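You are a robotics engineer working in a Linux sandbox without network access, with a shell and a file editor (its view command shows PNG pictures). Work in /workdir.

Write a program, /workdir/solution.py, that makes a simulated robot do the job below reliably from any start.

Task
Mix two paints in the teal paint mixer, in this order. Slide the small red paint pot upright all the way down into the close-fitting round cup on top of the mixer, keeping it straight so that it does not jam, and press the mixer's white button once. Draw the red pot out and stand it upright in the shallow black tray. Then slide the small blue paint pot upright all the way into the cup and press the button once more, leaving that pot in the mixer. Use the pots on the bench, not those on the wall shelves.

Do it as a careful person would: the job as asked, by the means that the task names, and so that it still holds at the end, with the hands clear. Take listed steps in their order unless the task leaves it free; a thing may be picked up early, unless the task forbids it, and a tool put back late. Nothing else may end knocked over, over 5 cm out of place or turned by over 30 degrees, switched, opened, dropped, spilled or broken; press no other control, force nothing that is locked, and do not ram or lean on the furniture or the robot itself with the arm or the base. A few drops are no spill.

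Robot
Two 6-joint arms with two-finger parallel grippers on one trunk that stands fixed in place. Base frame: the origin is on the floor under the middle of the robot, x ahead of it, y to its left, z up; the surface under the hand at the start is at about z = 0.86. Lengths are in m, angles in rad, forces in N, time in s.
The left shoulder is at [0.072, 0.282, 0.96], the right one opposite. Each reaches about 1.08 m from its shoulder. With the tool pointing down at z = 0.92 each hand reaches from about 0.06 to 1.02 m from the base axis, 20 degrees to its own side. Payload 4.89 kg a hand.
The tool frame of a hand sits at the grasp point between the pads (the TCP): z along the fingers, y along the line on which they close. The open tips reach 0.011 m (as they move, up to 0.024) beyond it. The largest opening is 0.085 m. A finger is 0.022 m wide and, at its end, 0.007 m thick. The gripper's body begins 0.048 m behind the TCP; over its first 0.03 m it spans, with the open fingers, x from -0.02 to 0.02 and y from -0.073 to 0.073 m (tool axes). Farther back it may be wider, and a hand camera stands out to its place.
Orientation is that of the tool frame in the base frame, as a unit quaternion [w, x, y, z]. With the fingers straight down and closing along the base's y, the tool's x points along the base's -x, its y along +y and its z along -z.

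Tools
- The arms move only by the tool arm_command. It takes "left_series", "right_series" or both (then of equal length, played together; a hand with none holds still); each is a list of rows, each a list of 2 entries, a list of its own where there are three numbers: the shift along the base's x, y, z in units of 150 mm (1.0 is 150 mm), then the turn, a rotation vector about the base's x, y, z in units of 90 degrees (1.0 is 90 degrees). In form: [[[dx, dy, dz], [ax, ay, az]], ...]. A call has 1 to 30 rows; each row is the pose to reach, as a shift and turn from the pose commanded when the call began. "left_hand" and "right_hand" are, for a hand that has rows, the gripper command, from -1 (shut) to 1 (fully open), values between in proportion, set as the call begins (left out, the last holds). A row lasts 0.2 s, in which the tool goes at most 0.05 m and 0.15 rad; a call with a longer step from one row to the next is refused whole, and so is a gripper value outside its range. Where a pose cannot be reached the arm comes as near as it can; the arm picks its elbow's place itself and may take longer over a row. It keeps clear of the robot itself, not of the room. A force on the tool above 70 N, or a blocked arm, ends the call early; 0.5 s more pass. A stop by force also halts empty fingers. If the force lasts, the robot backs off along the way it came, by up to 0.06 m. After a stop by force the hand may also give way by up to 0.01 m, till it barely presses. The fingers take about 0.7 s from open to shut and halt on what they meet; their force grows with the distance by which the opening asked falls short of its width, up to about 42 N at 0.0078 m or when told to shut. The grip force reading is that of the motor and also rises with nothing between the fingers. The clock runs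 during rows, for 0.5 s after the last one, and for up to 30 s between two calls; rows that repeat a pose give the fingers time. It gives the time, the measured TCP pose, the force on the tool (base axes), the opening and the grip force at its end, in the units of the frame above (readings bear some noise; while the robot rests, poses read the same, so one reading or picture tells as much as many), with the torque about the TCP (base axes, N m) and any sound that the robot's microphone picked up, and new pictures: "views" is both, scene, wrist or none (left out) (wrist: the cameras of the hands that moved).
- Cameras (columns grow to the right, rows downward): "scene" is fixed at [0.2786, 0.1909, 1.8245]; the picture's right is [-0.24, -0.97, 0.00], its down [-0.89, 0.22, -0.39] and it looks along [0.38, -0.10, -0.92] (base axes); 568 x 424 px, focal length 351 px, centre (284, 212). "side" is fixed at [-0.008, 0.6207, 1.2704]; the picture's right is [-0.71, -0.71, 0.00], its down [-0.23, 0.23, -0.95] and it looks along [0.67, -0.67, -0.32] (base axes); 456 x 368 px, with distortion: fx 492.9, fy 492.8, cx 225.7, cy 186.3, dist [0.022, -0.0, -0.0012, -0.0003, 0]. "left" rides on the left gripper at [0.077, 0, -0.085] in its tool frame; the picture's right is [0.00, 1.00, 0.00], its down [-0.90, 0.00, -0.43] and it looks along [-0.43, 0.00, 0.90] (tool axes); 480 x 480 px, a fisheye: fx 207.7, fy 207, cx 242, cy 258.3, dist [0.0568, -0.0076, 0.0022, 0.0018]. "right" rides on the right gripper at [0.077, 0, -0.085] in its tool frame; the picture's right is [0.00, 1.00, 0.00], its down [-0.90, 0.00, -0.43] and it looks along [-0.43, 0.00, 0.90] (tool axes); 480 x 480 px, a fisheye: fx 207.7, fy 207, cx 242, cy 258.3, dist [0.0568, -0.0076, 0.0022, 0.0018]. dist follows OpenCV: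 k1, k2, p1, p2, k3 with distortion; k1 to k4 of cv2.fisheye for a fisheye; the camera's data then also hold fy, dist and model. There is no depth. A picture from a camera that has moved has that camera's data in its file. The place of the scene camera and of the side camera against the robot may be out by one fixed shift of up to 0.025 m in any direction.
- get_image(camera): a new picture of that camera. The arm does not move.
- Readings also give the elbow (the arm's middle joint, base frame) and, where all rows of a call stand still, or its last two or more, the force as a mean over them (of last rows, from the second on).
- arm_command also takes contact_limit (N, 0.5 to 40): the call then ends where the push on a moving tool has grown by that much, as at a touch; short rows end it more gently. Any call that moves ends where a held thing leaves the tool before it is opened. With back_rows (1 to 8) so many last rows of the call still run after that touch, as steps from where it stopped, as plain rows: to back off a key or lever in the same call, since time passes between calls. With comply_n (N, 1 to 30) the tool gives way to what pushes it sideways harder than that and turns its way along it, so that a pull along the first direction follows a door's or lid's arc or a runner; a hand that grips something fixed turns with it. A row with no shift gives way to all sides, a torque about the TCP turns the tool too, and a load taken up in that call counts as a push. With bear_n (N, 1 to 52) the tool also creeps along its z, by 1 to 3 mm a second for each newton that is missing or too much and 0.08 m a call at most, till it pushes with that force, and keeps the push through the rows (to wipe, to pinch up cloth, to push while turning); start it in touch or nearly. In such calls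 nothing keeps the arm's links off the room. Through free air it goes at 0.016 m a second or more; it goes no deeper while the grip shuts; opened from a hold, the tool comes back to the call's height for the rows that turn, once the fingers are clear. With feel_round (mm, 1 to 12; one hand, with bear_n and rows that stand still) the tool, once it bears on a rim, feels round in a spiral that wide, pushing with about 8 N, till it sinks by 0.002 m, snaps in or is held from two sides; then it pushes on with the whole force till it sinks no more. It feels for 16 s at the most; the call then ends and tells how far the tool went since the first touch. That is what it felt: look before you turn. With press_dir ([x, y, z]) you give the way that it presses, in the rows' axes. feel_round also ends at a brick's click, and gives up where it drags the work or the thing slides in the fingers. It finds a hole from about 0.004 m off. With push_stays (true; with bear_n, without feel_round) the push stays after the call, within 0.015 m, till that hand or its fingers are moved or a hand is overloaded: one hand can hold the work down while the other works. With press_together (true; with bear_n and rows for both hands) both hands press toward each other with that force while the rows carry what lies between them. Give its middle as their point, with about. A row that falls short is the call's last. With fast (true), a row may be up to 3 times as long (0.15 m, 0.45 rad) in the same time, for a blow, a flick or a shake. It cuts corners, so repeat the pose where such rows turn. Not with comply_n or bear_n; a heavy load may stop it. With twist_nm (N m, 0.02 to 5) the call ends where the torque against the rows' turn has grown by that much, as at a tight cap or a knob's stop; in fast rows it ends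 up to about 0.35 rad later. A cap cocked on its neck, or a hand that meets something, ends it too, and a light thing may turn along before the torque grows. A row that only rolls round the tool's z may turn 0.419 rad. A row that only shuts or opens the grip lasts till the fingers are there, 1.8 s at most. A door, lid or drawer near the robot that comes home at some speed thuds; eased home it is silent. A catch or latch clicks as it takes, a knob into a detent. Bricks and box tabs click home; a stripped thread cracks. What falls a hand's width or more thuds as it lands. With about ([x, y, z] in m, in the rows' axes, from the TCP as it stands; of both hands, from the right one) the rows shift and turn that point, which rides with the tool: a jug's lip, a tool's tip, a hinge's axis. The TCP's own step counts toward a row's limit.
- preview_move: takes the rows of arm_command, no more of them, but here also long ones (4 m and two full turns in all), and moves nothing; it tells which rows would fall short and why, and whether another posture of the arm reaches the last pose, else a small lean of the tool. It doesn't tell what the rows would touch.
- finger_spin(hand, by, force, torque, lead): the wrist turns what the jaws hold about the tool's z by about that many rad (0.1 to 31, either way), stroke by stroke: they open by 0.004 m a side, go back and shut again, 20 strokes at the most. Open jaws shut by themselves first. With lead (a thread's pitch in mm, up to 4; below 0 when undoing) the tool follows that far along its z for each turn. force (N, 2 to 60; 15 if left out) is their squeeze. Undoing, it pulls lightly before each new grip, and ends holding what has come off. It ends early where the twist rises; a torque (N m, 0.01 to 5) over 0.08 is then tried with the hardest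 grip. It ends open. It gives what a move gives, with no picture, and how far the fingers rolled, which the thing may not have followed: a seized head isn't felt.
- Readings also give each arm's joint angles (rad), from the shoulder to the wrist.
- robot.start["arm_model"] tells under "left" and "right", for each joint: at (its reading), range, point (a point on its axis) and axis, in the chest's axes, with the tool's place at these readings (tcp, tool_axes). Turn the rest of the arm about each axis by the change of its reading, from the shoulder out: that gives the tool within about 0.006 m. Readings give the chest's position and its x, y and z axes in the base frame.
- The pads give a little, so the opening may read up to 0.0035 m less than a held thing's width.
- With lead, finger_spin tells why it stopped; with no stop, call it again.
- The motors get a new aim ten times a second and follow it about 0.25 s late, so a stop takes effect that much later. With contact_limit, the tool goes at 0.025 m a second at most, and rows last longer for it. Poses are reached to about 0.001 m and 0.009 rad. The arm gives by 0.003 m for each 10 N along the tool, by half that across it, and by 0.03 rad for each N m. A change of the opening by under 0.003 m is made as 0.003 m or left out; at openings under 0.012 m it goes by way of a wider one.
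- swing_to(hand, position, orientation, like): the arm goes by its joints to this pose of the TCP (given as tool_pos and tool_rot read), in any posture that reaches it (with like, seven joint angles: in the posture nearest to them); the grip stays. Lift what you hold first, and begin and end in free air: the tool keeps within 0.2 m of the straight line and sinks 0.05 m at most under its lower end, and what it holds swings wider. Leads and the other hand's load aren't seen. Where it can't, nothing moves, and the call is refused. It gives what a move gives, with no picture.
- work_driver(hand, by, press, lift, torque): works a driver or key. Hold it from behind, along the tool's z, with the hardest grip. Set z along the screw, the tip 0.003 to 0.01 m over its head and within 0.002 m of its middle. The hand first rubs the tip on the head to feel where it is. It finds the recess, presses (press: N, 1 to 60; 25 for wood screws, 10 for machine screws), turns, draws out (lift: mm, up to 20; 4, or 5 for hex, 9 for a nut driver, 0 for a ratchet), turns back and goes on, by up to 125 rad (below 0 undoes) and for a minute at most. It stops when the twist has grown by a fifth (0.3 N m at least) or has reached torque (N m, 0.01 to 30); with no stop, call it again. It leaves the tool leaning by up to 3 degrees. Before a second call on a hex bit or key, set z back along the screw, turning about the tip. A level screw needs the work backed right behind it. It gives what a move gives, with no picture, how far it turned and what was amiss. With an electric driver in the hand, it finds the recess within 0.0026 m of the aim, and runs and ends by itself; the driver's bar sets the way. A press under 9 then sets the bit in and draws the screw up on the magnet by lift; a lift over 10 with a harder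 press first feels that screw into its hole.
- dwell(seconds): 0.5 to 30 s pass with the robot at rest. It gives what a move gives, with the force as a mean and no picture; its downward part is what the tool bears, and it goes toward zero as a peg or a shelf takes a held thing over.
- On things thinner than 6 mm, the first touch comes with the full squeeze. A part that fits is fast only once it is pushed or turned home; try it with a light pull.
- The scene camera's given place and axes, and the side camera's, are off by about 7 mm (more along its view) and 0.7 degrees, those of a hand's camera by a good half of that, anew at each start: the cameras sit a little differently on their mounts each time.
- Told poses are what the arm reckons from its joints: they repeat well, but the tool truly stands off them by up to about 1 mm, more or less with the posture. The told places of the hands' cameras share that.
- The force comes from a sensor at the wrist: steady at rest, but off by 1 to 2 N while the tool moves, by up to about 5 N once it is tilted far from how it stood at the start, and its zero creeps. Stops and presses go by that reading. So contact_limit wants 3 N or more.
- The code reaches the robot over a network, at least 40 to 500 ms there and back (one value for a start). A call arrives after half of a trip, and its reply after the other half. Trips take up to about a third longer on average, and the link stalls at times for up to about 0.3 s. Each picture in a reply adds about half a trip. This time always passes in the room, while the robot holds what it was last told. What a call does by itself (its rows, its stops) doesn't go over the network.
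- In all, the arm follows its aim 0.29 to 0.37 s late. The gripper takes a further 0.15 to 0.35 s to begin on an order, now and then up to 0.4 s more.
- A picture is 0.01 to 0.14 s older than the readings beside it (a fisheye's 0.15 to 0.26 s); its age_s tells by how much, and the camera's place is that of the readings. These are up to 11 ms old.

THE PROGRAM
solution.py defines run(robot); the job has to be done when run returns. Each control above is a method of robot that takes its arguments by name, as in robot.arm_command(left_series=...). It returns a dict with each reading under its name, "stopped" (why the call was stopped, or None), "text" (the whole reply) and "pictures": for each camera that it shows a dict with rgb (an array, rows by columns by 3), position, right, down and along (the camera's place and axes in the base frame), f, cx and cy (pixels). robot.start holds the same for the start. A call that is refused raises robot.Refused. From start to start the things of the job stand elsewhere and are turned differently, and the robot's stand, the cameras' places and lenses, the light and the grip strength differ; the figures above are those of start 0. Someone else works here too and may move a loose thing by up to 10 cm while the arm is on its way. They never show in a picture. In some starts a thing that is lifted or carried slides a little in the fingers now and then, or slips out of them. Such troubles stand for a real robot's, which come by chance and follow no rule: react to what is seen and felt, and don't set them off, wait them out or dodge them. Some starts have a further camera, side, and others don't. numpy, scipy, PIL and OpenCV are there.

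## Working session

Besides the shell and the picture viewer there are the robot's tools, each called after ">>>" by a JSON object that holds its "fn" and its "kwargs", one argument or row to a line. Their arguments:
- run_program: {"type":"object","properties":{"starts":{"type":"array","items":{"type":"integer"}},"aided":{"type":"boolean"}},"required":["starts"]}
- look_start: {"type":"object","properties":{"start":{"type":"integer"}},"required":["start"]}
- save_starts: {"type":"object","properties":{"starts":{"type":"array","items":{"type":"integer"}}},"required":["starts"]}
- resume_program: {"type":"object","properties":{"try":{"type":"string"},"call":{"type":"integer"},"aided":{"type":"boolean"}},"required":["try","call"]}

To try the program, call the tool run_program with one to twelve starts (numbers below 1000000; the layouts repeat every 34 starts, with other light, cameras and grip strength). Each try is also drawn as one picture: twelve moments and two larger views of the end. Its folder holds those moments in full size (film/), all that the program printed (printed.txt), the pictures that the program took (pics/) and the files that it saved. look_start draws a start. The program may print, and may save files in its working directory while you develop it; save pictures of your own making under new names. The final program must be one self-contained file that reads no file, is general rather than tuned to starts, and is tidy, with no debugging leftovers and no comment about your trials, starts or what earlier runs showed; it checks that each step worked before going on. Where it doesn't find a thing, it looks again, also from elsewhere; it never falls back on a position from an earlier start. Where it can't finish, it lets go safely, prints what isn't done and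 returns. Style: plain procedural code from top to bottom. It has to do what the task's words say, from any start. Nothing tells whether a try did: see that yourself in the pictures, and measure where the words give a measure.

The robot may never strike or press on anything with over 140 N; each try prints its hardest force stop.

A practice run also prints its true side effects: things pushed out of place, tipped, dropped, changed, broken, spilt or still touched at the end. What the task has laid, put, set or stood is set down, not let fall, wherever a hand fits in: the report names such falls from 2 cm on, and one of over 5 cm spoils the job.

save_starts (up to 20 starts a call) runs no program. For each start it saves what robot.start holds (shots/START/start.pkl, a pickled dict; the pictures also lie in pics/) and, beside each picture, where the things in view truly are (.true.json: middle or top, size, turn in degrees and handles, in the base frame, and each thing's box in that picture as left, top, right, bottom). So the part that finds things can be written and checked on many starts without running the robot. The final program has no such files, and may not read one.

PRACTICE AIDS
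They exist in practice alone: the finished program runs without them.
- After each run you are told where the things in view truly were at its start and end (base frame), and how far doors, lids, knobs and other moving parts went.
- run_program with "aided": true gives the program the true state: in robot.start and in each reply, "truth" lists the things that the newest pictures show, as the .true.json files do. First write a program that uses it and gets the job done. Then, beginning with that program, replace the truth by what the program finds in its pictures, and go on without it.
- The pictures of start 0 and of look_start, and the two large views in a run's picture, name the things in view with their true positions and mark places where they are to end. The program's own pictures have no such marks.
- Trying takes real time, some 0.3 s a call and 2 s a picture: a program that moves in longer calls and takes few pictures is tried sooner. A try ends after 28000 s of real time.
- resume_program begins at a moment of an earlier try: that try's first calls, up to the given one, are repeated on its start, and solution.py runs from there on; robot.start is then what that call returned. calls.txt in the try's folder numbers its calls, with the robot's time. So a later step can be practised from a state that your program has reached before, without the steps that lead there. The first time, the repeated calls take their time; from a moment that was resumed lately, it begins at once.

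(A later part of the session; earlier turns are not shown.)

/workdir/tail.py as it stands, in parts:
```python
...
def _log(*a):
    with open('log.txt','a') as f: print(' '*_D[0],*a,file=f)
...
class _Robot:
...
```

>>> {"fn": "run_program", "kwargs": {
  "starts": [6,18,19,20,21,23,24,25,26,27],
  "aided": true
}}

```text
start 6: the program ran to its end; ended at 162 s after 129 calls; force stops 0; side effects: none; picture: runs/010_start6/film.png
truly, at the start (base frame, m): bright paint pot middle [0.685, -0.049, 0.883], turned -120.0 degrees; paint mixer cup top [0.935, 0.04, 0.926], turned -90.0 degrees; paint mixer shake button middle [0.865, 0.07, 0.923], slid to -0.0 (shut 0.0, open 0.002); badge tray inside top [0.571, -0.13, 0.863], turned 0.0 degrees; bright paint pot middle [0.516, 0.064, 0.883], turned 70.0 degrees; badge press lever middle [0.798, -0.15, 1.191], turned to -0.0 degrees (shut 0.0, open 35.0); raw robot casting middle [0.655, 0.26, 0.896], turned -90.0 degrees; raw dragon casting middle [0.655, 0.35, 0.913], turned -90.0 degrees; badge press ram middle [0.82, -0.15, 1.043], slid to -0.0 (shut 0.0, open 0.087); sponge middle [0.52, 0.43, 0.876]; badge tray middle [0.571, -0.13, 0.87], turned 0.0 degrees; curing box start button middle [0.77, 0.33, 0.903], slid to -0.0 (shut 0.0, open 0.002); sleeve sealer dwell knob middle [0.75, -0.375, 0.919], turned to 0.0 degrees (shut 0.0, open 60.0); badge blank middle [0.686, -0.19, 0.862], turned -90.0 degrees; bright paint pot middle [0.786, 0.03, 0.883], turned 0.0 degrees; night bus bagged disc middle [0.556, -0.499, 0.876], turned -86.0 degrees
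truly, at the end (base frame, m): bright paint pot middle [0.572, -0.127, 0.887], turned 128.0 degrees; paint mixer cup top [0.935, 0.04, 0.926], turned -170.0 degrees; paint mixer shake button middle [0.865, 0.07, 0.923], slid to -0.0 (shut 0.0, open 0.002); badge tray inside top [0.571, -0.13, 0.863], turned 0.0 degrees; bright paint pot middle [0.935, 0.04, 0.949], turned 107.0 degrees; raw robot casting middle [0.655, 0.26, 0.896], turned -90.0 degrees; badge tray middle [0.571, -0.13, 0.87], turned 0.0 degrees; raw dragon casting middle [0.655, 0.35, 0.913], turned -90.0 degrees; sponge middle [0.52, 0.43, 0.876]; bright paint pot middle [0.786, 0.03, 0.883], turned 0.0 degrees; badge blank middle [0.686, -0.11, 0.862], turned -90.0 degrees; curing box start button middle [0.77, 0.33, 0.903], slid to -0.0 (shut 0.0, open 0.002); badge press lever middle [0.798, -0.15, 1.191], turned to -0.0 degrees (shut 0.0, open 35.0); night bus bagged disc middle [0.556, -0.499, 0.876], turned -86.0 degrees; disc mailer middle [0.525, -0.67, 0.868], turned -90.0 degrees; slow tide bagged disc middle [0.555, -0.5, 0.865], turned -90.0 degrees
truly, parts that move: paint mixer shake button slides from 0 (shut) to 2 (open) mm: -0 at the start, -0 to 2.5 on the way, -0 at the end; badge press lever turns from 0 (shut) to 35 (open) degrees: -0 at the start, -0 to -0 on the way, -0 at the end; badge press ram slides from 0 (shut) to 87 (open) mm: -0 at the start, -0 to -0 on the way, -0 at the end; curing box start button slides from 0 (shut) to 2 (open) mm: -0 at the start, -0 to -0 on the way, -0 at the end; sleeve sealer dwell knob turns from 0 (shut) to 60 (open) degrees: 0 at the start, 0 to 0 on the way, 0 at the end; curing box hood turns from 0 (shut) to 85 (open) degrees: -0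 at the start, -0 to -0 on the way, -0 at the end; paint mixer spinning cup turns from 0 (shut) to 360 (open) degrees: 0 at the start, -144.2 to 1382.6 on the way, 1160.4 at the end

start 18: the program ran to its end; ended at 167 s after 135 calls; force stops 0; side effects: none; picture: runs/010_start18/film.png
truly, at the start (base frame, m): bright paint pot middle [0.659, -0.036, 0.883], turned -40.0 degrees; paint mixer cup top [0.885, -0.01, 0.926], turned -90.0 degrees; paint mixer shake button middle [0.815, 0.02, 0.923], slid to -0.0 (shut 0.0, open 0.002); badge tray inside top [0.516, -0.18, 0.863], turned 0.0 degrees; bright paint pot middle [0.554, -0.019, 0.883], turned 101.0 degrees; badge press lever middle [0.748, -0.2, 1.191], turned to -0.0 degrees (shut 0.0, open 35.0); raw robot casting middle [0.605, 0.21, 0.896], turned -90.0 degrees; raw dragon casting middle [0.605, 0.3, 0.913], turned -90.0 degrees; sponge middle [0.47, 0.38, 0.876]; curing box start button middle [0.72, 0.28, 0.903], slid to -0.0 (shut 0.0, open 0.002); badge tray middle [0.516, -0.18, 0.87], turned 0.0 degrees; badge press ram middle [0.77, -0.2, 1.043], slid to -0.0 (shut 0.0, open 0.087); water jug middle [0.545, 0.52, 0.932], turned -90.0 degrees; curing box hood middle [0.864, 0.21, 0.985], turned to -0.0 degrees (shut 0.0, open 85.0); badge blank middle [0.631, -0.24, 0.862], turned -90.0 degrees; badge blank middle [0.631, -0.16, 0.862], turned -90.0 degrees
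truly, at the end (base frame, m): bright paint pot middle [0.518, -0.182, 0.887], turned 175.0 degrees; paint mixer cup top [0.885, -0.01, 0.926], turned -135.0 degrees; paint mixer shake button middle [0.815, 0.02, 0.923], slid to -0.0 (shut 0.0, open 0.002); badge tray inside top [0.516, -0.18, 0.863], turned 0.0 degrees; bright paint pot middle [0.885, -0.009, 0.949], turned -135.0 degrees; raw robot casting middle [0.605, 0.21, 0.896], turned -90.0 degrees; raw dragon casting middle [0.605, 0.3, 0.913], turned -90.0 degrees; sponge middle [0.47, 0.38, 0.876]; curing box start button middle [0.72, 0.28, 0.903], slid to -0.0 (shut 0.0, open 0.002); bright paint pot middle [0.731, -0.02, 0.883], turned 0.0 degrees; badge tray middle [0.516, -0.18, 0.87], turned 0.0 degrees; night bus bagged disc middle [0.506, -0.549, 0.876], turned -86.0 degrees; badge blank middle [0.631, -0.16, 0.862], turned -90.0 degrees; slow tide bagged disc middle [0.505, -0.55, 0.865], turned -90.0 degrees; curing box hood middle [0.864, 0.21, 0.985], turned to -0.0 degrees (shut 0.0, open 85.0); badge press lever middle [0.748, -0.2, 1.191], turned to -0.0 degrees (shut 0.0, open 35.0)
truly, parts that move: paint mixer shake button slides from 0 (shut) to 2 (open) mm: -0 at the start, -0 to 2.5 on the way, -0 at the end; badge press lever turns from 0 (shut) to 35 (open) degrees: -0 at the start, -0 to -0 on the way, -0 at the end; curing box start button slides from 0 (shut) to 2 (open) mm: -0 at the start, -0 to -0 on the way, -0 at the end; badge press ram slides from 0 (shut) to 87 (open) mm: -0 at the start, -0 to -0 on the way, -0 at the end; curing box hood turns from 0 (shut) to 85 (open) degrees: -0 at the start, -0 to -0 on the way, -0 at the end; paint mixer spinning cup turns from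 0 (shut) to 360 (open) degrees: 0 at the start, -502.9 to 923.8 on the way, -315.2 at the end; sleeve sealer dwell knob turns from 0 (shut) to 60 (open) degrees: 0 at the start, 0 to 0 on the way, 0 at the end

start 19: the program ran to its end; ended at 194 s after 127 calls; force stops 0; side effects: none; picture: runs/010_start19/film.png
truly, at the start (base frame, m): bright paint pot middle [0.39, 0.096, 0.883], turned -89.0 degrees; paint mixer cup top [0.885, -0.06, 0.926], turned -90.0 degrees; paint mixer shake button middle [0.815, -0.03, 0.923], slid to -0.0 (shut 0.0, open 0.002); badge tray inside top [0.47, -0.153, 0.863], turned 0.0 degrees; bright paint pot middle [0.532, 0.034, 0.883], turned -91.0 degrees; badge press lever middle [0.748, -0.25, 1.191], turned to -0.0 degrees (shut 0.0, open 35.0); raw robot casting middle [0.605, 0.16, 0.896], turned -90.0 degrees; raw dragon casting middle [0.605, 0.25, 0.913], turned -90.0 degrees; curing box start button middle [0.72, 0.23, 0.903], slid to -0.0 (shut 0.0, open 0.002); sponge middle [0.47, 0.33, 0.876]; badge tray middle [0.47, -0.153, 0.87], turned 0.0 degrees; bright paint pot middle [0.685, 0.007, 0.883], turned 0.0 degrees; badge press ram middle [0.77, -0.25, 1.043], slid to -0.0 (shut 0.0, open 0.087); curing box hood middle [0.864, 0.16, 0.985], turned to -0.0 degrees (shut 0.0, open 85.0); water jug middle [0.545, 0.47, 0.932], turned -90.0 degrees; badge blank middle [0.585, -0.213, 0.862], turned -90.0 degrees
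truly, at the end (base frame, m): bright paint pot middle [0.473, -0.152, 0.887], turned -105.0 degrees; paint mixer cup top [0.885, -0.06, 0.926], turned -122.0 degrees; paint mixer shake button middle [0.815, -0.03, 0.923], slid to -0.0 (shut 0.0, open 0.002); badge tray inside top [0.47, -0.153, 0.863], turned 0.0 degrees; bright paint pot middle [0.884, -0.06, 0.949], turned -165.0 degrees; raw robot casting middle [0.605, 0.16, 0.896], turned -90.0 degrees; raw dragon casting middle [0.605, 0.25, 0.913], turned -90.0 degrees; sponge middle [0.47, 0.33, 0.876]; bright paint pot middle [0.685, 0.007, 0.883], turned 0.0 degrees; curing box start button middle [0.72, 0.23, 0.903], slid to -0.0 (shut 0.0, open 0.002); badge tray middle [0.47, -0.153, 0.87], turned 0.0 degrees; badge blank middle [0.585, -0.133, 0.862], turned -90.0 degrees; water jug middle [0.545, 0.47, 0.932], turned -90.0 degrees; night bus bagged disc middle [0.506, -0.599, 0.876], turned -86.0 degrees; slow tide bagged disc middle [0.505, -0.6, 0.865], turned -90.0 degrees; curing box hood middle [0.864, 0.16, 0.985], turned to -0.0 degrees (shut 0.0, open 85.0)
truly, parts that move: paint mixer shake button slides from 0 (shut) to 2 (open) mm: -0 at the start, -0 to 2.5 on the way, -0 at the end; badge press lever turns from 0 (shut) to 35 (open) degrees: -0 at the start, -0 to -0 on the way, -0 at the end; curing box start button slides from 0 (shut) to 2 (open) mm: -0 at the start, -0 to -0 on the way, -0 at the end; badge press ram slides from 0 (shut) to 87 (open) mm: -0 at the start, -0 to -0 on the way, -0 at the end; curing box hood turns from 0 (shut) to 85 (open) degrees: -0 at the start, -0 to -0 on the way, -0 at the end; ultrasonic bath start button slides from 0 (shut) to 2 (open) mm: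 -0 at the start, -0 to -0 on the way, -0 at the end; paint mixer spinning cup turns from 0 (shut) to 360 (open) degrees: 0 at the start, -95.3 to 1496.1 on the way, 1112.2 at the end; sleeve sealer dwell knob turns from 0 (shut) to 60 (open) degrees: 0 at the start, 0 to 0 on the way, 0 at the end

start 20: the program ran to its end; ended at 171 s after 131 calls; force stops 0; side effects: none; picture: runs/010_start20/film.png
truly, at the start (base frame, m): bright paint pot middle [0.548, -0.006, 0.883], turned -44.0 degrees; paint mixer cup top [0.885, -0.01, 0.926], turned -90.0 degrees; paint mixer shake button middle [0.815, 0.02, 0.923], slid to -0.0 (shut 0.0, open 0.002); badge tray inside top [0.524, -0.18, 0.863], turned 0.0 degrees; bright paint pot middle [0.508, 0.176, 0.883], turned 90.0 degrees; badge press lever middle [0.748, -0.2, 1.191], turned to -0.0 degrees (shut 0.0, open 35.0); raw dragon casting middle [0.605, 0.3, 0.913], turned -90.0 degrees; raw robot casting middle [0.605, 0.21, 0.896], turned -90.0 degrees; badge press ram middle [0.77, -0.2, 1.043], slid to -0.0 (shut 0.0, open 0.087); curing box start button middle [0.72, 0.28, 0.903], slid to -0.0 (shut 0.0, open 0.002); badge tray middle [0.524, -0.18, 0.87], turned 0.0 degrees; sponge middle [0.47, 0.38, 0.876]; curing box hood middle [0.864, 0.21, 0.985], turned to -0.0 degrees (shut 0.0, open 85.0); badge blank middle [0.639, -0.24, 0.862], turned -90.0 degrees; badge blank middle [0.639, -0.16, 0.862], turned -90.0 degrees; water jug middle [0.545, 0.52, 0.932], turned -90.0 degrees
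truly, at the end (base frame, m): bright paint pot middle [0.526, -0.18, 0.887], turned 157.0 degrees; paint mixer cup top [0.885, -0.01, 0.926], turned -122.0 degrees; paint mixer shake button middle [0.815, 0.02, 0.923], slid to -0.0 (shut 0.0, open 0.002); badge tray inside top [0.524, -0.18, 0.863], turned 0.0 degrees; bright paint pot middle [0.885, -0.009, 0.949], turned -151.0 degrees; raw robot casting middle [0.605, 0.21, 0.896], turned -90.0 degrees; raw dragon casting middle [0.605, 0.3, 0.913], turned -90.0 degrees; sponge middle [0.47, 0.38, 0.876]; curing box start button middle [0.72, 0.28, 0.903], slid to -0.0 (shut 0.0, open 0.002); bright paint pot middle [0.739, -0.02, 0.883], turned 0.0 degrees; badge tray middle [0.524, -0.18, 0.87], turned 0.0 degrees; night bus bagged disc middle [0.506, -0.549, 0.876], turned -86.0 degrees; badge blank middle [0.639, -0.16, 0.862], turned -90.0 degrees; slow tide bagged disc middle [0.505, -0.55, 0.865], turned -90.0 degrees; curing box hood middle [0.864, 0.21, 0.985], turned to -0.0 degrees (shut 0.0, open 85.0); badge press lever middle [0.748, -0.2, 1.191], turned to -0.0 degrees (shut 0.0, open 35.0)
truly, parts that move: paint mixer shake button slides from 0 (shut) to 2 (open) mm: -0 at the start, -0 to 2.5 on the way, -0 at the end; badge press lever turns from 0 (shut) to 35 (open) degrees: -0 at the start, -0 to -0 on the way, -0 at the end; badge press ram slides from 0 (shut) to 87 (open) mm: -0 at the start, -0 to -0 on the way, -0 at the end; curing box start button slides from 0 (shut) to 2 (open) mm: -0 at the start, -0 to -0 on the way, -0 at the end; curing box hood turns from 0 (shut) to 85 (open) degrees: -0 at the start, -0 to -0 on the way, -0 at the end; ultrasonic bath start button slides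 from 0 (shut) to 2 (open) mm: -0 at the start, -0 to -0 on the way, -0 at the end; ultrasonic bath time knob turns from 0 (shut) to 60 (open) degrees: 0 at the start, 0 to 0 on the way, 0 at the end; paint mixer spinning cup turns from 0 (shut) to 360 (open) degrees: 0 at the start, -1.3 to 1215.5 on the way, 752 at the end

start 21: the program ran to its end; ended at 193 s after 133 calls; force stops 0; side effects: none; picture: runs/010_start21/film.png
truly, at the start (base frame, m): bright paint pot middle [0.483, 0.11, 0.883], turned -39.0 degrees; paint mixer cup top [0.885, 0.04, 0.926], turned -90.0 degrees; paint mixer shake button middle [0.815, 0.07, 0.923], slid to -0.0 (shut 0.0, open 0.002); badge tray inside top [0.47, -0.066, 0.863], turned 0.0 degrees; bright paint pot middle [0.384, 0.061, 0.883], turned 101.0 degrees; badge press lever middle [0.748, -0.15, 1.191], turned to -0.0 degrees (shut 0.0, open 35.0); badge press ram middle [0.77, -0.15, 1.043], slid to -0.0 (shut 0.0, open 0.087); raw robot casting middle [0.605, 0.26, 0.896], turned -90.0 degrees; raw dragon casting middle [0.605, 0.35, 0.913], turned -90.0 degrees; badge blank middle [0.585, -0.126, 0.862], turned -90.0 degrees; sleeve sealer dwell knob middle [0.7, -0.375, 0.919], turned to 0.0 degrees (shut 0.0, open 60.0); badge tray middle [0.47, -0.066, 0.87], turned 0.0 degrees; curing box start button middle [0.72, 0.33, 0.903], slid to -0.0 (shut 0.0, open 0.002); badge blank middle [0.585, -0.046, 0.862], turned -90.0 degrees; sponge middle [0.47, 0.43, 0.876]; bright paint pot middle [0.685, 0.094, 0.883], turned 0.0 degrees
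truly, at the end (base frame, m): bright paint pot middle [0.469, -0.065, 0.887], turned 60.0 degrees; paint mixer cup top [0.885, 0.04, 0.926], turned -134.0 degrees; paint mixer shake button middle [0.815, 0.07, 0.923], slid to -0.0 (shut 0.0, open 0.002); badge tray inside top [0.47, -0.066, 0.863], turned 0.0 degrees; bright paint pot middle [0.885, 0.04, 0.949], turned -61.0 degrees; raw robot casting middle [0.605, 0.26, 0.896], turned -90.0 degrees; badge tray middle [0.47, -0.066, 0.87], turned 0.0 degrees; bright paint pot middle [0.685, 0.094, 0.883], turned 0.0 degrees; badge blank middle [0.585, -0.046, 0.862], turned -90.0 degrees; raw dragon casting middle [0.605, 0.35, 0.913], turned -90.0 degrees; badge blank middle [0.585, -0.126, 0.862], turned -90.0 degrees; sponge middle [0.47, 0.43, 0.876]; curing box start button middle [0.72, 0.33, 0.903], slid to -0.0 (shut 0.0, open 0.002); badge press lever middle [0.748, -0.15, 1.191], turned to -0.0 degrees (shut 0.0, open 35.0); night bus bagged disc middle [0.506, -0.499, 0.876], turned -86.0 degrees; badge press ram middle [0.77, -0.15, 1.043], slid to -0.0 (shut 0.0, open 0.087)
truly, parts that move: paint mixer shake button slides from 0 (shut) to 2 (open) mm: -0 at the start, -0 to 2.5 on the way, -0 at the end; badge press lever turns from 0 (shut) to 35 (open) degrees: -0 at the start, -0 to -0 on the way, -0 at the end; badge press ram slides from 0 (shut) to 87 (open) mm: -0 at the start, -0 to -0 on the way, -0 at the end; sleeve sealer dwell knob turns from 0 (shut) to 60 (open) degrees: 0 at the start, 0 to 0 on the way, 0 at the end; curing box start button slides from 0 (shut) to 2 (open) mm: -0 at the start, -0 to -0 on the way, -0 at the end; curing box hood turns from 0 (shut) to 85 (open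) degrees: -0 at the start, -0 to -0 on the way, -0 at the end; paint mixer spinning cup turns from 0 (shut) to 360 (open) degrees: 0 at the start, -786.2 to 557.8 on the way, 404 at the end

start 23: the program ran to its end; ended at 175 s after 129 calls; force stops 0; side effects: none; picture: runs/010_start23/film.png
truly, at the start (base frame, m): bright paint pot middle [0.657, 0.04, 0.883], turned -11.0 degrees; paint mixer cup top [0.885, -0.06, 0.926], turned -90.0 degrees; paint mixer shake button middle [0.815, -0.03, 0.923], slid to -0.0 (shut 0.0, open 0.002); badge tray inside top [0.47, -0.273, 0.863], turned 0.0 degrees; bright paint pot middle [0.597, -0.088, 0.883], turned -139.0 degrees; badge press lever middle [0.748, -0.25, 1.191], turned to -0.0 degrees (shut 0.0, open 35.0); badge press ram middle [0.77, -0.25, 1.043], slid to -0.0 (shut 0.0, open 0.087); badge tray middle [0.47, -0.273, 0.87], turned 0.0 degrees; badge blank middle [0.585, -0.253, 0.862], turned -90.0 degrees; badge blank middle [0.585, -0.333, 0.862], turned -90.0 degrees; bright paint pot middle [0.685, -0.113, 0.883], turned 0.0 degrees; sleeve sealer dwell knob middle [0.7, -0.475, 0.919], turned to 0.0 degrees (shut 0.0, open 60.0); raw robot casting middle [0.605, 0.16, 0.896], turned -90.0 degrees
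truly, at the end (base frame, m): bright paint pot middle [0.47, -0.272, 0.887], turned 10.0 degrees; paint mixer cup top [0.885, -0.06, 0.926], turned -73.0 degrees; paint mixer shake button middle [0.815, -0.03, 0.923], slid to -0.0 (shut 0.0, open 0.002); badge tray inside top [0.47, -0.273, 0.863], turned 0.0 degrees; bright paint pot middle [0.885, -0.059, 0.949], turned 116.0 degrees; raw robot casting middle [0.605, 0.16, 0.896], turned -90.0 degrees; raw dragon casting middle [0.605, 0.25, 0.913], turned -90.0 degrees; sponge middle [0.47, 0.33, 0.876]; curing box start button middle [0.72, 0.23, 0.903], slid to -0.0 (shut 0.0, open 0.002); bright paint pot middle [0.685, -0.113, 0.883], turned 0.0 degrees; water jug middle [0.545, 0.47, 0.932], turned -90.0 degrees; night bus bagged disc middle [0.506, -0.599, 0.876], turned -86.0 degrees; slow tide bagged disc middle [0.505, -0.6, 0.865], turned -90.0 degrees; curing box hood middle [0.864, 0.16, 0.985], turned to -0.0 degrees (shut 0.0, open 85.0)
truly, parts that move: paint mixer shake button slides from 0 (shut) to 2 (open) mm: -0 at the start, -0 to 2.5 on the way, -0 at the end; badge press lever turns from 0 (shut) to 35 (open) degrees: -0 at the start, -0 to -0 on the way, -0 at the end; badge press ram slides from 0 (shut) to 87 (open) mm: -0 at the start, -0 to -0 on the way, -0 at the end; sleeve sealer dwell knob turns from 0 (shut) to 60 (open) degrees: 0 at the start, 0 to 0 on the way, 0 at the end; curing box start button slides from 0 (shut) to 2 (open) mm: -0 at the start, -0 to -0 on the way, -0 at the end; curing box hood turns from 0 (shut) to 85 (open) degrees: -0 at the start, -0 to -0 on the way, -0 at the end; paint mixer spinning cup turns from 0 (shut) to 360 (open) degrees: 0 at the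 start, -549.3 to 714.1 on the way, -16.7 at the end; ultrasonic bath start button slides from 0 (shut) to 2 (open) mm: -0 at the start, -0 to -0 on the way, -0 at the end

start 24: the program ran to its end; ended at 180 s after 137 calls; force stops 0; side effects: none; picture: runs/010_start24/film.png
truly, at the start (base frame, m): bright paint pot middle [0.572, -0.022, 0.883], turned -64.0 degrees; paint mixer cup top [0.935, -0.06, 0.926], turned -90.0 degrees; paint mixer shake button middle [0.865, -0.03, 0.923], slid to -0.0 (shut 0.0, open 0.002); badge tray inside top [0.549, -0.23, 0.863], turned 0.0 degrees; bright paint pot middle [0.526, -0.089, 0.883], turned 5.0 degrees
truly, at the end (base frame, m): bright paint pot middle [0.551, -0.231, 0.887], turned -174.0 degrees; paint mixer cup top [0.935, -0.06, 0.926], turned -28.0 degrees; paint mixer shake button middle [0.865, -0.03, 0.923], slid to -0.0 (shut 0.0, open 0.002); badge tray inside top [0.549, -0.23, 0.863], turned 0.0 degrees; bright paint pot middle [0.935, -0.059, 0.949], turned -161.0 degrees; raw robot casting middle [0.655, 0.16, 0.896], turned -90.0 degrees; sponge middle [0.52, 0.33, 0.876]; raw dragon casting middle [0.655, 0.25, 0.913], turned -90.0 degrees; curing box start button middle [0.77, 0.23, 0.903], slid to -0.0 (shut 0.0, open 0.002); water jug middle [0.595, 0.47, 0.932], turned -90.0 degrees; bright paint pot middle [0.764, -0.07, 0.883], turned 0.0 degrees; night bus bagged disc middle [0.556, -0.599, 0.876], turned -86.0 degrees; badge tray middle [0.549, -0.23, 0.87], turned 0.0 degrees; slow tide bagged disc middle [0.555, -0.6, 0.865], turned -90.0 degrees
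truly, parts that move: paint mixer shake button slides from 0 (shut) to 2 (open) mm: -0 at the start, -0 to 2.5 on the way, -0 at the end; curing box start button slides from 0 (shut) to 2 (open) mm: -0 at the start, -0 to -0 on the way, -0 at the end; badge press lever turns from 0 (shut) to 35 (open) degrees: -0 at the start, -0 to -0 on the way, -0 at the end; badge press ram slides from 0 (shut) to 87 (open) mm: -0 at the start, -0 to -0 on the way, -0 at the end; curing box hood turns from 0 (shut) to 85 (open) degrees: -0 at the start, -0 to -0 on the way, -0 at the end; sleeve sealer dwell knob turns from 0 (shut) to 60 (open) degrees: 0 at the start, 0 to 0 on the way, 0 at the end; paint mixer spinning cup turns from 0 (shut) to 360 (open) degrees: 0 at the start, -620.3 to 1017.6 on the way, 1017.6 at the end

start 25: the program ran to its end; ended at 211 s after 133 calls; force stops 0; side effects: none; picture: runs/010_start25/film.png
truly, at the start (base frame, m): bright paint pot middle [0.577, 0.195, 0.883], turned 129.0 degrees; paint mixer cup top [0.985, -0.01, 0.926], turned -90.0 degrees; paint mixer shake button middle [0.915, 0.02, 0.923], slid to -0.0 (shut 0.0, open 0.002); badge tray inside top [0.57, -0.078, 0.863], turned 0.0 degrees; bright paint pot middle [0.57, 0.047, 0.883], turned -91.0 degrees; badge tray middle [0.57, -0.078, 0.87], turned 0.0 degrees; badge press lever middle [0.848, -0.2, 1.191], turned to -0.0 degrees (shut 0.0, open 35.0); badge blank middle [0.685, -0.138, 0.862], turned -90.0 degrees; badge blank middle [0.685, -0.058, 0.862], turned -90.0 degrees
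truly, at the end (base frame, m): bright paint pot middle [0.572, -0.077, 0.887], turned -15.0 degrees; paint mixer cup top [0.985, -0.01, 0.926], turned 130.0 degrees; paint mixer shake button middle [0.915, 0.02, 0.923], slid to -0.0 (shut 0.0, open 0.002); badge tray inside top [0.57, -0.078, 0.863], turned 0.0 degrees; bright paint pot middle [0.985, -0.01, 0.949], turned -96.0 degrees; badge tray middle [0.57, -0.078, 0.87], turned 0.0 degrees; raw robot casting middle [0.705, 0.21, 0.896], turned -90.0 degrees; sponge middle [0.57, 0.38, 0.876]; raw dragon casting middle [0.705, 0.3, 0.913], turned -90.0 degrees; badge blank middle [0.685, -0.058, 0.862], turned -90.0 degrees; bright paint pot middle [0.785, 0.082, 0.883], turned 0.0 degrees; badge blank middle [0.685, -0.138, 0.862], turned -90.0 degrees; curing box start button middle [0.82, 0.28, 0.903], slid to -0.0 (shut 0.0, open 0.002)
truly, parts that move: paint mixer shake button slides from 0 (shut) to 2 (open) mm: -0 at the start, -0 to 2.5 on the way, -0 at the end; badge press lever turns from 0 (shut) to 35 (open) degrees: -0 at the start, -0 to -0 on the way, -0 at the end; badge press ram slides from 0 (shut) to 87 (open) mm: -0 at the start, -0 to -0 on the way, -0 at the end; curing box start button slides from 0 (shut) to 2 (open) mm: -0 at the start, -0 to -0 on the way, -0 at the end; curing box hood turns from 0 (shut) to 85 (open) degrees: -0 at the start, -0 to -0 on the way, -0 at the end; paint mixer spinning cup turns from 0 (shut) to 360 (open) degrees: 0 at the start, -122.2 to 1047 on the way, 139.6 at the end; ultrasonic bath start button slides from 0 (shut) to 2 (open) mm: -0 at the start, -0 to -0 on the way, -0 at the end; ultrasonic bath time knob turns from 0 (shut) to 60 (open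) degrees: 0 at the start, 0 to 0 on the way, 0 at the end

start 26: the program ran to its end; ended at 164 s after 131 calls; force stops 0; side effects: none; picture: runs/010_start26/film.png
truly, at the start (base frame, m): bright paint pot middle [0.484, 0.082, 0.883], turned 177.0 degrees; paint mixer cup top [0.885, -0.01, 0.926], turned -90.0 degrees; paint mixer shake button middle [0.815, 0.02, 0.923], slid to -0.0 (shut 0.0, open 0.002); badge tray inside top [0.47, -0.104, 0.863], turned 0.0 degrees; bright paint pot middle [0.499, 0.213, 0.883], turned 1.0 degrees; raw dragon casting middle [0.605, 0.3, 0.913], turned -90.0 degrees; sponge middle [0.47, 0.38, 0.876]; raw robot casting middle [0.605, 0.21, 0.896], turned -90.0 degrees; water jug middle [0.545, 0.52, 0.932], turned -90.0 degrees; curing box start button middle [0.72, 0.28, 0.903], slid to -0.0 (shut 0.0, open 0.002); badge press lever middle [0.748, -0.2, 1.191], turned to -0.0 degrees (shut 0.0, open 35.0); ultrasonic bath start button middle [0.792, 0.485, 0.963], slid to -0.0 (shut 0.0, open 0.002); bright paint pot middle [0.685, 0.056, 0.883], turned 0.0 degrees; badge tray middle [0.47, -0.104, 0.87], turned 0.0 degrees; curing box hood middle [0.864, 0.21, 0.985], turned to -0.0 degrees (shut 0.0, open 85.0)
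truly, at the end (base frame, m): bright paint pot middle [0.472, -0.104, 0.887], turned -67.0 degrees; paint mixer cup top [0.885, -0.01, 0.926], turned 97.0 degrees; paint mixer shake button middle [0.815, 0.02, 0.923], slid to -0.0 (shut 0.0, open 0.002); badge tray inside top [0.47, -0.104, 0.863], turned 0.0 degrees; bright paint pot middle [0.883, -0.01, 0.949], turned 63.0 degrees; raw robot casting middle [0.605, 0.21, 0.896], turned -90.0 degrees; raw dragon casting middle [0.605, 0.3, 0.913], turned -90.0 degrees; bright paint pot middle [0.685, 0.056, 0.883], turned 0.0 degrees; badge tray middle [0.47, -0.104, 0.87], turned 0.0 degrees; badge blank middle [0.585, -0.084, 0.862], turned -90.0 degrees; sponge middle [0.47, 0.38, 0.876]; curing box start button middle [0.72, 0.28, 0.903], slid to -0.0 (shut 0.0, open 0.002); badge blank middle [0.585, -0.164, 0.862], turned -90.0 degrees; night bus bagged disc middle [0.506, -0.549, 0.876], turned -86.0 degrees; slow tide bagged disc middle [0.505, -0.55, 0.865], turned -90.0 degrees; curing box hood middle [0.864, 0.21, 0.985], turned to -0.0 degrees (shut 0.0, open 85.0)
truly, parts that move: paint mixer shake button slides from 0 (shut) to 2 (open) mm: -0 at the start, -0 to 2.5 on the way, -0 at the end; curing box start button slides from 0 (shut) to 2 (open) mm: -0 at the start, -0 to -0 on the way, -0 at the end; badge press lever turns from 0 (shut) to 35 (open) degrees: -0 at the start, -0 to -0 on the way, -0 at the end; ultrasonic bath start button slides from 0 (shut) to 2 (open) mm: -0 at the start, -0 to -0 on the way, -0 at the end; curing box hood turns from 0 (shut) to 85 (open) degrees: -0 at the start, -0 to -0 on the way, -0 at the end; badge press ram slides from 0 (shut) to 87 (open) mm: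 -0 at the start, -0 to -0 on the way, -0 at the end; paint mixer spinning cup turns from 0 (shut) to 360 (open) degrees: 0 at the start, -1808.7 to 136.8 on the way, -1267.4 at the end; sleeve sealer dwell knob turns from 0 (shut) to 60 (open) degrees: 0 at the start, 0 to 0 on the way, 0 at the end

start 27: the program ran to its end; ended at 169 s after 129 calls; force stops 0; side effects: none; picture: runs/010_start27/film.png
truly, at the start (base frame, m): bright paint pot middle [0.612, -0.04, 0.883], turned 69.0 degrees; paint mixer cup top [0.935, -0.06, 0.926], turned -90.0 degrees; paint mixer shake button middle [0.865, -0.03, 0.923], slid to -0.0 (shut 0.0, open 0.002); badge tray inside top [0.52, -0.16, 0.863], turned 0.0 degrees; bright paint pot middle [0.527, 0.028, 0.883], turned 81.0 degrees; badge press lever middle [0.798, -0.25, 1.191], turned to -0.0 degrees (shut 0.0, open 35.0); raw robot casting middle [0.655, 0.16, 0.896], turned -90.0 degrees; raw dragon casting middle [0.655, 0.25, 0.913], turned -90.0 degrees; sponge middle [0.52, 0.33, 0.876]; badge press ram middle [0.82, -0.25, 1.043], slid to -0.0 (shut 0.0, open 0.087); curing box start button middle [0.77, 0.23, 0.903], slid to -0.0 (shut 0.0, open 0.002); badge tray middle [0.52, -0.16, 0.87], turned 0.0 degrees; badge blank middle [0.635, -0.22, 0.862], turned -90.0 degrees; bright paint pot middle [0.735, 0.0, 0.883], turned 0.0 degrees; badge blank middle [0.635, -0.14, 0.862], turned -90.0 degrees; water jug middle [0.595, 0.47, 0.932], turned -90.0 degrees
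truly, at the end (base frame, m): bright paint pot middle [0.521, -0.158, 0.887], turned -39.0 degrees; paint mixer cup top [0.935, -0.06, 0.926], turned -131.0 degrees; paint mixer shake button middle [0.865, -0.03, 0.923], slid to -0.0 (shut 0.0, open 0.002); badge tray inside top [0.52, -0.16, 0.863], turned 0.0 degrees; bright paint pot middle [0.934, -0.06, 0.949], turned 156.0 degrees; raw robot casting middle [0.655, 0.16, 0.896], turned -90.0 degrees; sponge middle [0.52, 0.33, 0.876]; raw dragon casting middle [0.655, 0.25, 0.913], turned -90.0 degrees; bright paint pot middle [0.735, 0.0, 0.883], turned 0.0 degrees; badge tray middle [0.52, -0.16, 0.87], turned 0.0 degrees; curing box start button middle [0.77, 0.23, 0.903], slid to -0.0 (shut 0.0, open 0.002); badge blank middle [0.635, -0.14, 0.862], turned -90.0 degrees; water jug middle [0.595, 0.47, 0.932], turned -90.0 degrees; night bus bagged disc middle [0.556, -0.599, 0.876], turned -86.0 degrees; slow tide bagged disc middle [0.555, -0.6, 0.865], turned -90.0 degrees
truly, parts that move: paint mixer shake button slides from 0 (shut) to 2 (open) mm: -0 at the start, -0 to 2.5 on the way, -0 at the end; badge press lever turns from 0 (shut) to 35 (open) degrees: -0 at the start, -0 to -0 on the way, -0 at the end; badge press ram slides from 0 (shut) to 87 (open) mm: -0 at the start, -0 to -0 on the way, -0 at the end; curing box start button slides from 0 (shut) to 2 (open) mm: -0 at the start, -0 to -0 on the way, -0 at the end; curing box hood turns from 0 (shut) to 85 (open) degrees: -0 at the start, -0 to -0 on the way, -0 at the end; paint mixer spinning cup turns from 0 (shut) to 360 (open) degrees: 0 at the start, -602.3 to 465.9 on the way, 400.8 at the end; sleeve sealer dwell knob turns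 from 0 (shut) to 60 (open) degrees: 0 at the start, 0 to 0 on the way, 0 at the end
```

```bash
cd /workdir && python rep.py '010' ; for s in 6 18 20 21 24 25; do echo == $s; grep -E 'pot_guesses|clearest|grasp|stopped' runs/010_start$s/log.txt | grep -v 'row 1[0-9]' | cut -c1-130 | head -12; done
```

```text
010_start6 pick 2 grasp 3 lower ['T', 'T', 'T'] none 0 offz [2, 2, 1] click F ['4.1', '3.8'] dwell 12 
010_start18 pick 2 grasp 4 lower ['T', 'T', 'T'] none 0 offz [1, 2, 1] click F ['0.1', '0.6'] dwell 11 
010_start19 pick 2 grasp 3 lower ['T', 'T', 'T'] none 0 offz [1, 1, 0] click F ['5.1', '4.5'] dwell 10 
010_start20 pick 2 grasp 3 lower ['T', 'T', 'T'] none 0 offz [2, 2, 0] click F ['4.4', '3.5'] dwell 12 
010_start21 pick 2 grasp 4 lower ['T', 'T', 'T'] none 0 offz [0, 0, 0] click F ['3.2', '1.8'] dwell 10 
010_start23 pick 2 grasp 3 lower ['T', 'T', 'T'] none 0 offz [0, 0, 0] click F ['2.8', '3.3'] dwell 11 
010_start24 pick 2 grasp 4 lower ['T', 'T', 'T'] none 0 offz [-2, 0, 0] click F ['2.0', '3.2'] dwell 12 
010_start25 pick 2 grasp 4 lower ['T', 'T', 'T'] none 0 offz [1, 1, 1] click F ['3.1', '2.3'] dwell 10 
010_start26 pick 2 grasp 3 lower ['T', 'T', 'T'] none 0 offz [1, 1, 0] click F ['4.0', '4.7'] dwell 12 
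010_start27 pick 2 grasp 3 lower ['T', 'T', 'T'] none 0 offz [2, 1, 1] click F ['3.6', '2.9'] dwell 11 
== 6
   -> pot_guesses . red = [array([ 0.6837, -0.0494,  0.906 ])]
   -> clearest_heading . [ 0.6847 -0.0496  0.906 ] = -10.436
   grasp red [ 0.6847 -0.0496  0.906 ] -10.436
   -> grasp = [ 0.6853 -0.05    0.906 ]
  grasp red [0.9355 0.0383 0.972 ] -4.000
  -> grasp = [0.9354 0.0381 0.972 ]
   -> pot_guesses . blue = [array([0.5157, 0.0644, 0.906 ])]
   -> clearest_heading . [0.5169 0.0636 0.906 ] = 0.819
   grasp blue [0.5169 0.0636 0.906 ] 0.819
   -> grasp = [0.5163 0.0633 0.906 ]
== 18
   -> pot_guesses . red = [array([ 0.6603, -0.0384,  0.906 ])]
   -> clearest_heading . [ 0.6589 -0.0371  0.906 ] = -5.613
   grasp red [ 0.6589 -0.0371  0.906 ] -5.613
   -> grasp = [ 0.6598 -0.0361  0.906 ]
  grasp red [ 0.8854 -0.0097  0.972 ] -4.000
  -> grasp = [ 0.8852 -0.0094  0.972 ]
   -> pot_guesses . blue = [array([ 0.555 , -0.0209,  0.906 ])]
   -> clearest_heading . [ 0.5539 -0.0202  0.906 ] = 0.973
   grasp blue [ 0.5539 -0.0202  0.906 ] 0.973
   -> grasp = [ 0.5751 -0.0682  0.9081]
   -> clearest_heading . [ 0.5754 -0.0694  0.906 ] = -21.368
   grasp blue [ 0.5754 -0.0694  0.906 ] -21.368
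== 20
   -> pot_guesses . red = [array([ 0.5498, -0.0065,  0.906 ])]
   -> clearest_heading . [ 0.5483 -0.0058  0.906 ] = 1.753
   grasp red [ 0.5483 -0.0058  0.906 ] 1.753
   -> grasp = [ 0.5495 -0.0056  0.906 ]
  grasp red [ 0.8859 -0.009   0.972 ] -4.000
  -> grasp = [ 0.8856 -0.009   0.972 ]
   -> pot_guesses . blue = [array([0.5097, 0.1757, 0.906 ])]
   -> clearest_heading . [0.5089 0.1758 0.906 ] = 1.418
   grasp blue [0.5089 0.1758 0.906 ] 1.418
   -> grasp = [0.5094 0.1764 0.906 ]
== 21
   -> pot_guesses . red = [array([0.4832, 0.11  , 0.906 ])]
   -> clearest_heading . [0.4834 0.1094 0.906 ] = 3.434
   grasp red [0.4834 0.1094 0.906 ] 3.434
   -> grasp = [0.5054 0.0398 0.9055]
   -> clearest_heading . [0.5075 0.0342 0.906 ] = -17.155
   grasp red [0.5075 0.0342 0.906 ] -17.155
   -> grasp = [0.5072 0.0348 0.906 ]
  grasp red [0.8847 0.0396 0.972 ] -4.000
  -> grasp = [0.8848 0.0394 0.972 ]
   -> pot_guesses . blue = [array([0.3835, 0.0612, 0.906 ])]
   -> clearest_heading . [0.3849 0.0604 0.906 ] = 32.614
   grasp blue [0.3849 0.0604 0.906 ] 32.614
== 24
   -> pot_guesses . red = [array([ 0.5725, -0.0213,  0.906 ])]
   -> clearest_heading . [ 0.5719 -0.0215  0.906 ] = -18.256
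   grasp red [ 0.5719 -0.0215  0.906 ] -18.256
   -> grasp = [ 0.6246 -0.0897  0.9061]
   -> clearest_heading . [ 0.6248 -0.0909  0.906 ] = -10.465
   grasp red [ 0.6248 -0.0909  0.906 ] -10.465
   -> grasp = [ 0.6257 -0.0908  0.906 ]
  grasp red [ 0.9357 -0.0601  0.972 ] -4.000
  -> grasp = [ 0.9347 -0.0598  0.972 ]
   -> pot_guesses . blue = [array([ 0.5269, -0.0884,  0.906 ])]
   -> clearest_heading . [ 0.5262 -0.0886  0.906 ] = -10.124
   grasp blue [ 0.5262 -0.0886  0.906 ] -10.124
== 25
   -> pot_guesses . red = [array([0.5781, 0.1936, 0.906 ])]
   -> clearest_heading . [0.5774 0.1941 0.906 ] = 5.086
   grasp red [0.5774 0.1941 0.906 ] 5.086
   -> grasp = [0.6355 0.2673 0.9062]
   -> clearest_heading . [0.6347 0.2667 0.906 ] = 13.290
   grasp red [0.6347 0.2667 0.906 ] 13.290
   -> grasp = [0.6348 0.2678 0.906 ]
  grasp red [ 0.9849 -0.0105  0.972 ] -4.000
  -> grasp = [ 0.985 -0.01   0.972]
   -> pot_guesses . blue = [array([0.571 , 0.0455, 0.906 ])]
   -> clearest_heading . [0.5707 0.0459 0.906 ] = -13.499
   grasp blue [0.5707 0.0459 0.906 ] -13.499
```

View /workdir/v/m.png

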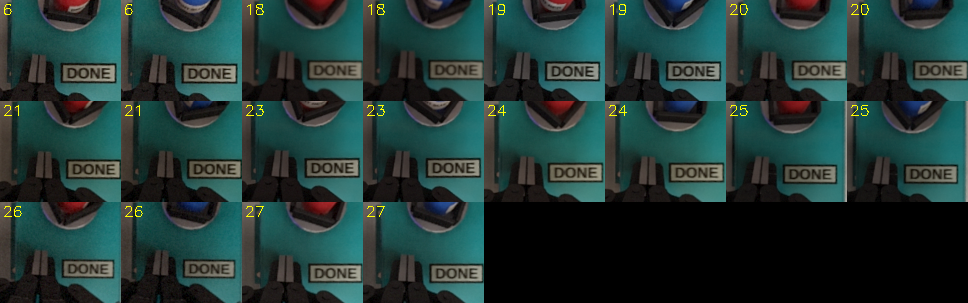

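```bash
cd /workdir && cat > inject.py <<'E'

# ---- fault injection: let go of the pot during the k-th move made while holding
import zlib as _z
_KS=__KS__
_K=[None,0]
_plain=_Robot.__getattr__
def _faulty(s,n):
    g=_plain(s,n)
    if n!='arm_command': return g
    def h(**k):
        if _K[0] is None:
            _K[0]=_KS[_z.crc32(s.start['pictures']['scene']['rgb'].tobytes())%len(_KS)]; _log('FAULT plan',_K[0])
        rows=k.get('left_series')
        if rows and abs(s.last['left_finger_gap']-0.032)<0.004 and 'left_hand' not in k and np.linalg.norm(rows[-1][0])>0.3:
            _K[1]+=1
            if _K[1]==_K[0][0]:
                m=max(1,int(len(rows)*_K[0][1])); _log('FAULT now')
                if m>1:
                    g(left_series=rows[:m-1]); b=rows[m-2]
                    rows=[[list(np.subtract(r[0],b[0])),list(np.subtract(r[1],b[1]))] for r in rows[m-1:]]
                g(left_series=rows[:4],left_hand=-0.1)
                return dict(g(left_series=[[[0,0,0],[0,0,0]]]*3,left_hand=-1),stopped='injected')
        return g(**k)
    return h
_Robot.__getattr__=_faulty
E
cat > buildf.sh <<'E'
cat main.py tail.py > solution.py; sed "s/__KS__/$1/" inject.py >> solution.py
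E
sh buildf.sh "[(1,0.0),(2,0.0),(2,0.5),(3,0.3),(3,0.6),(6,0.4),(7,0.1),(10,0.4)]"; python -c "import solution"
```

```text
(no output)
```

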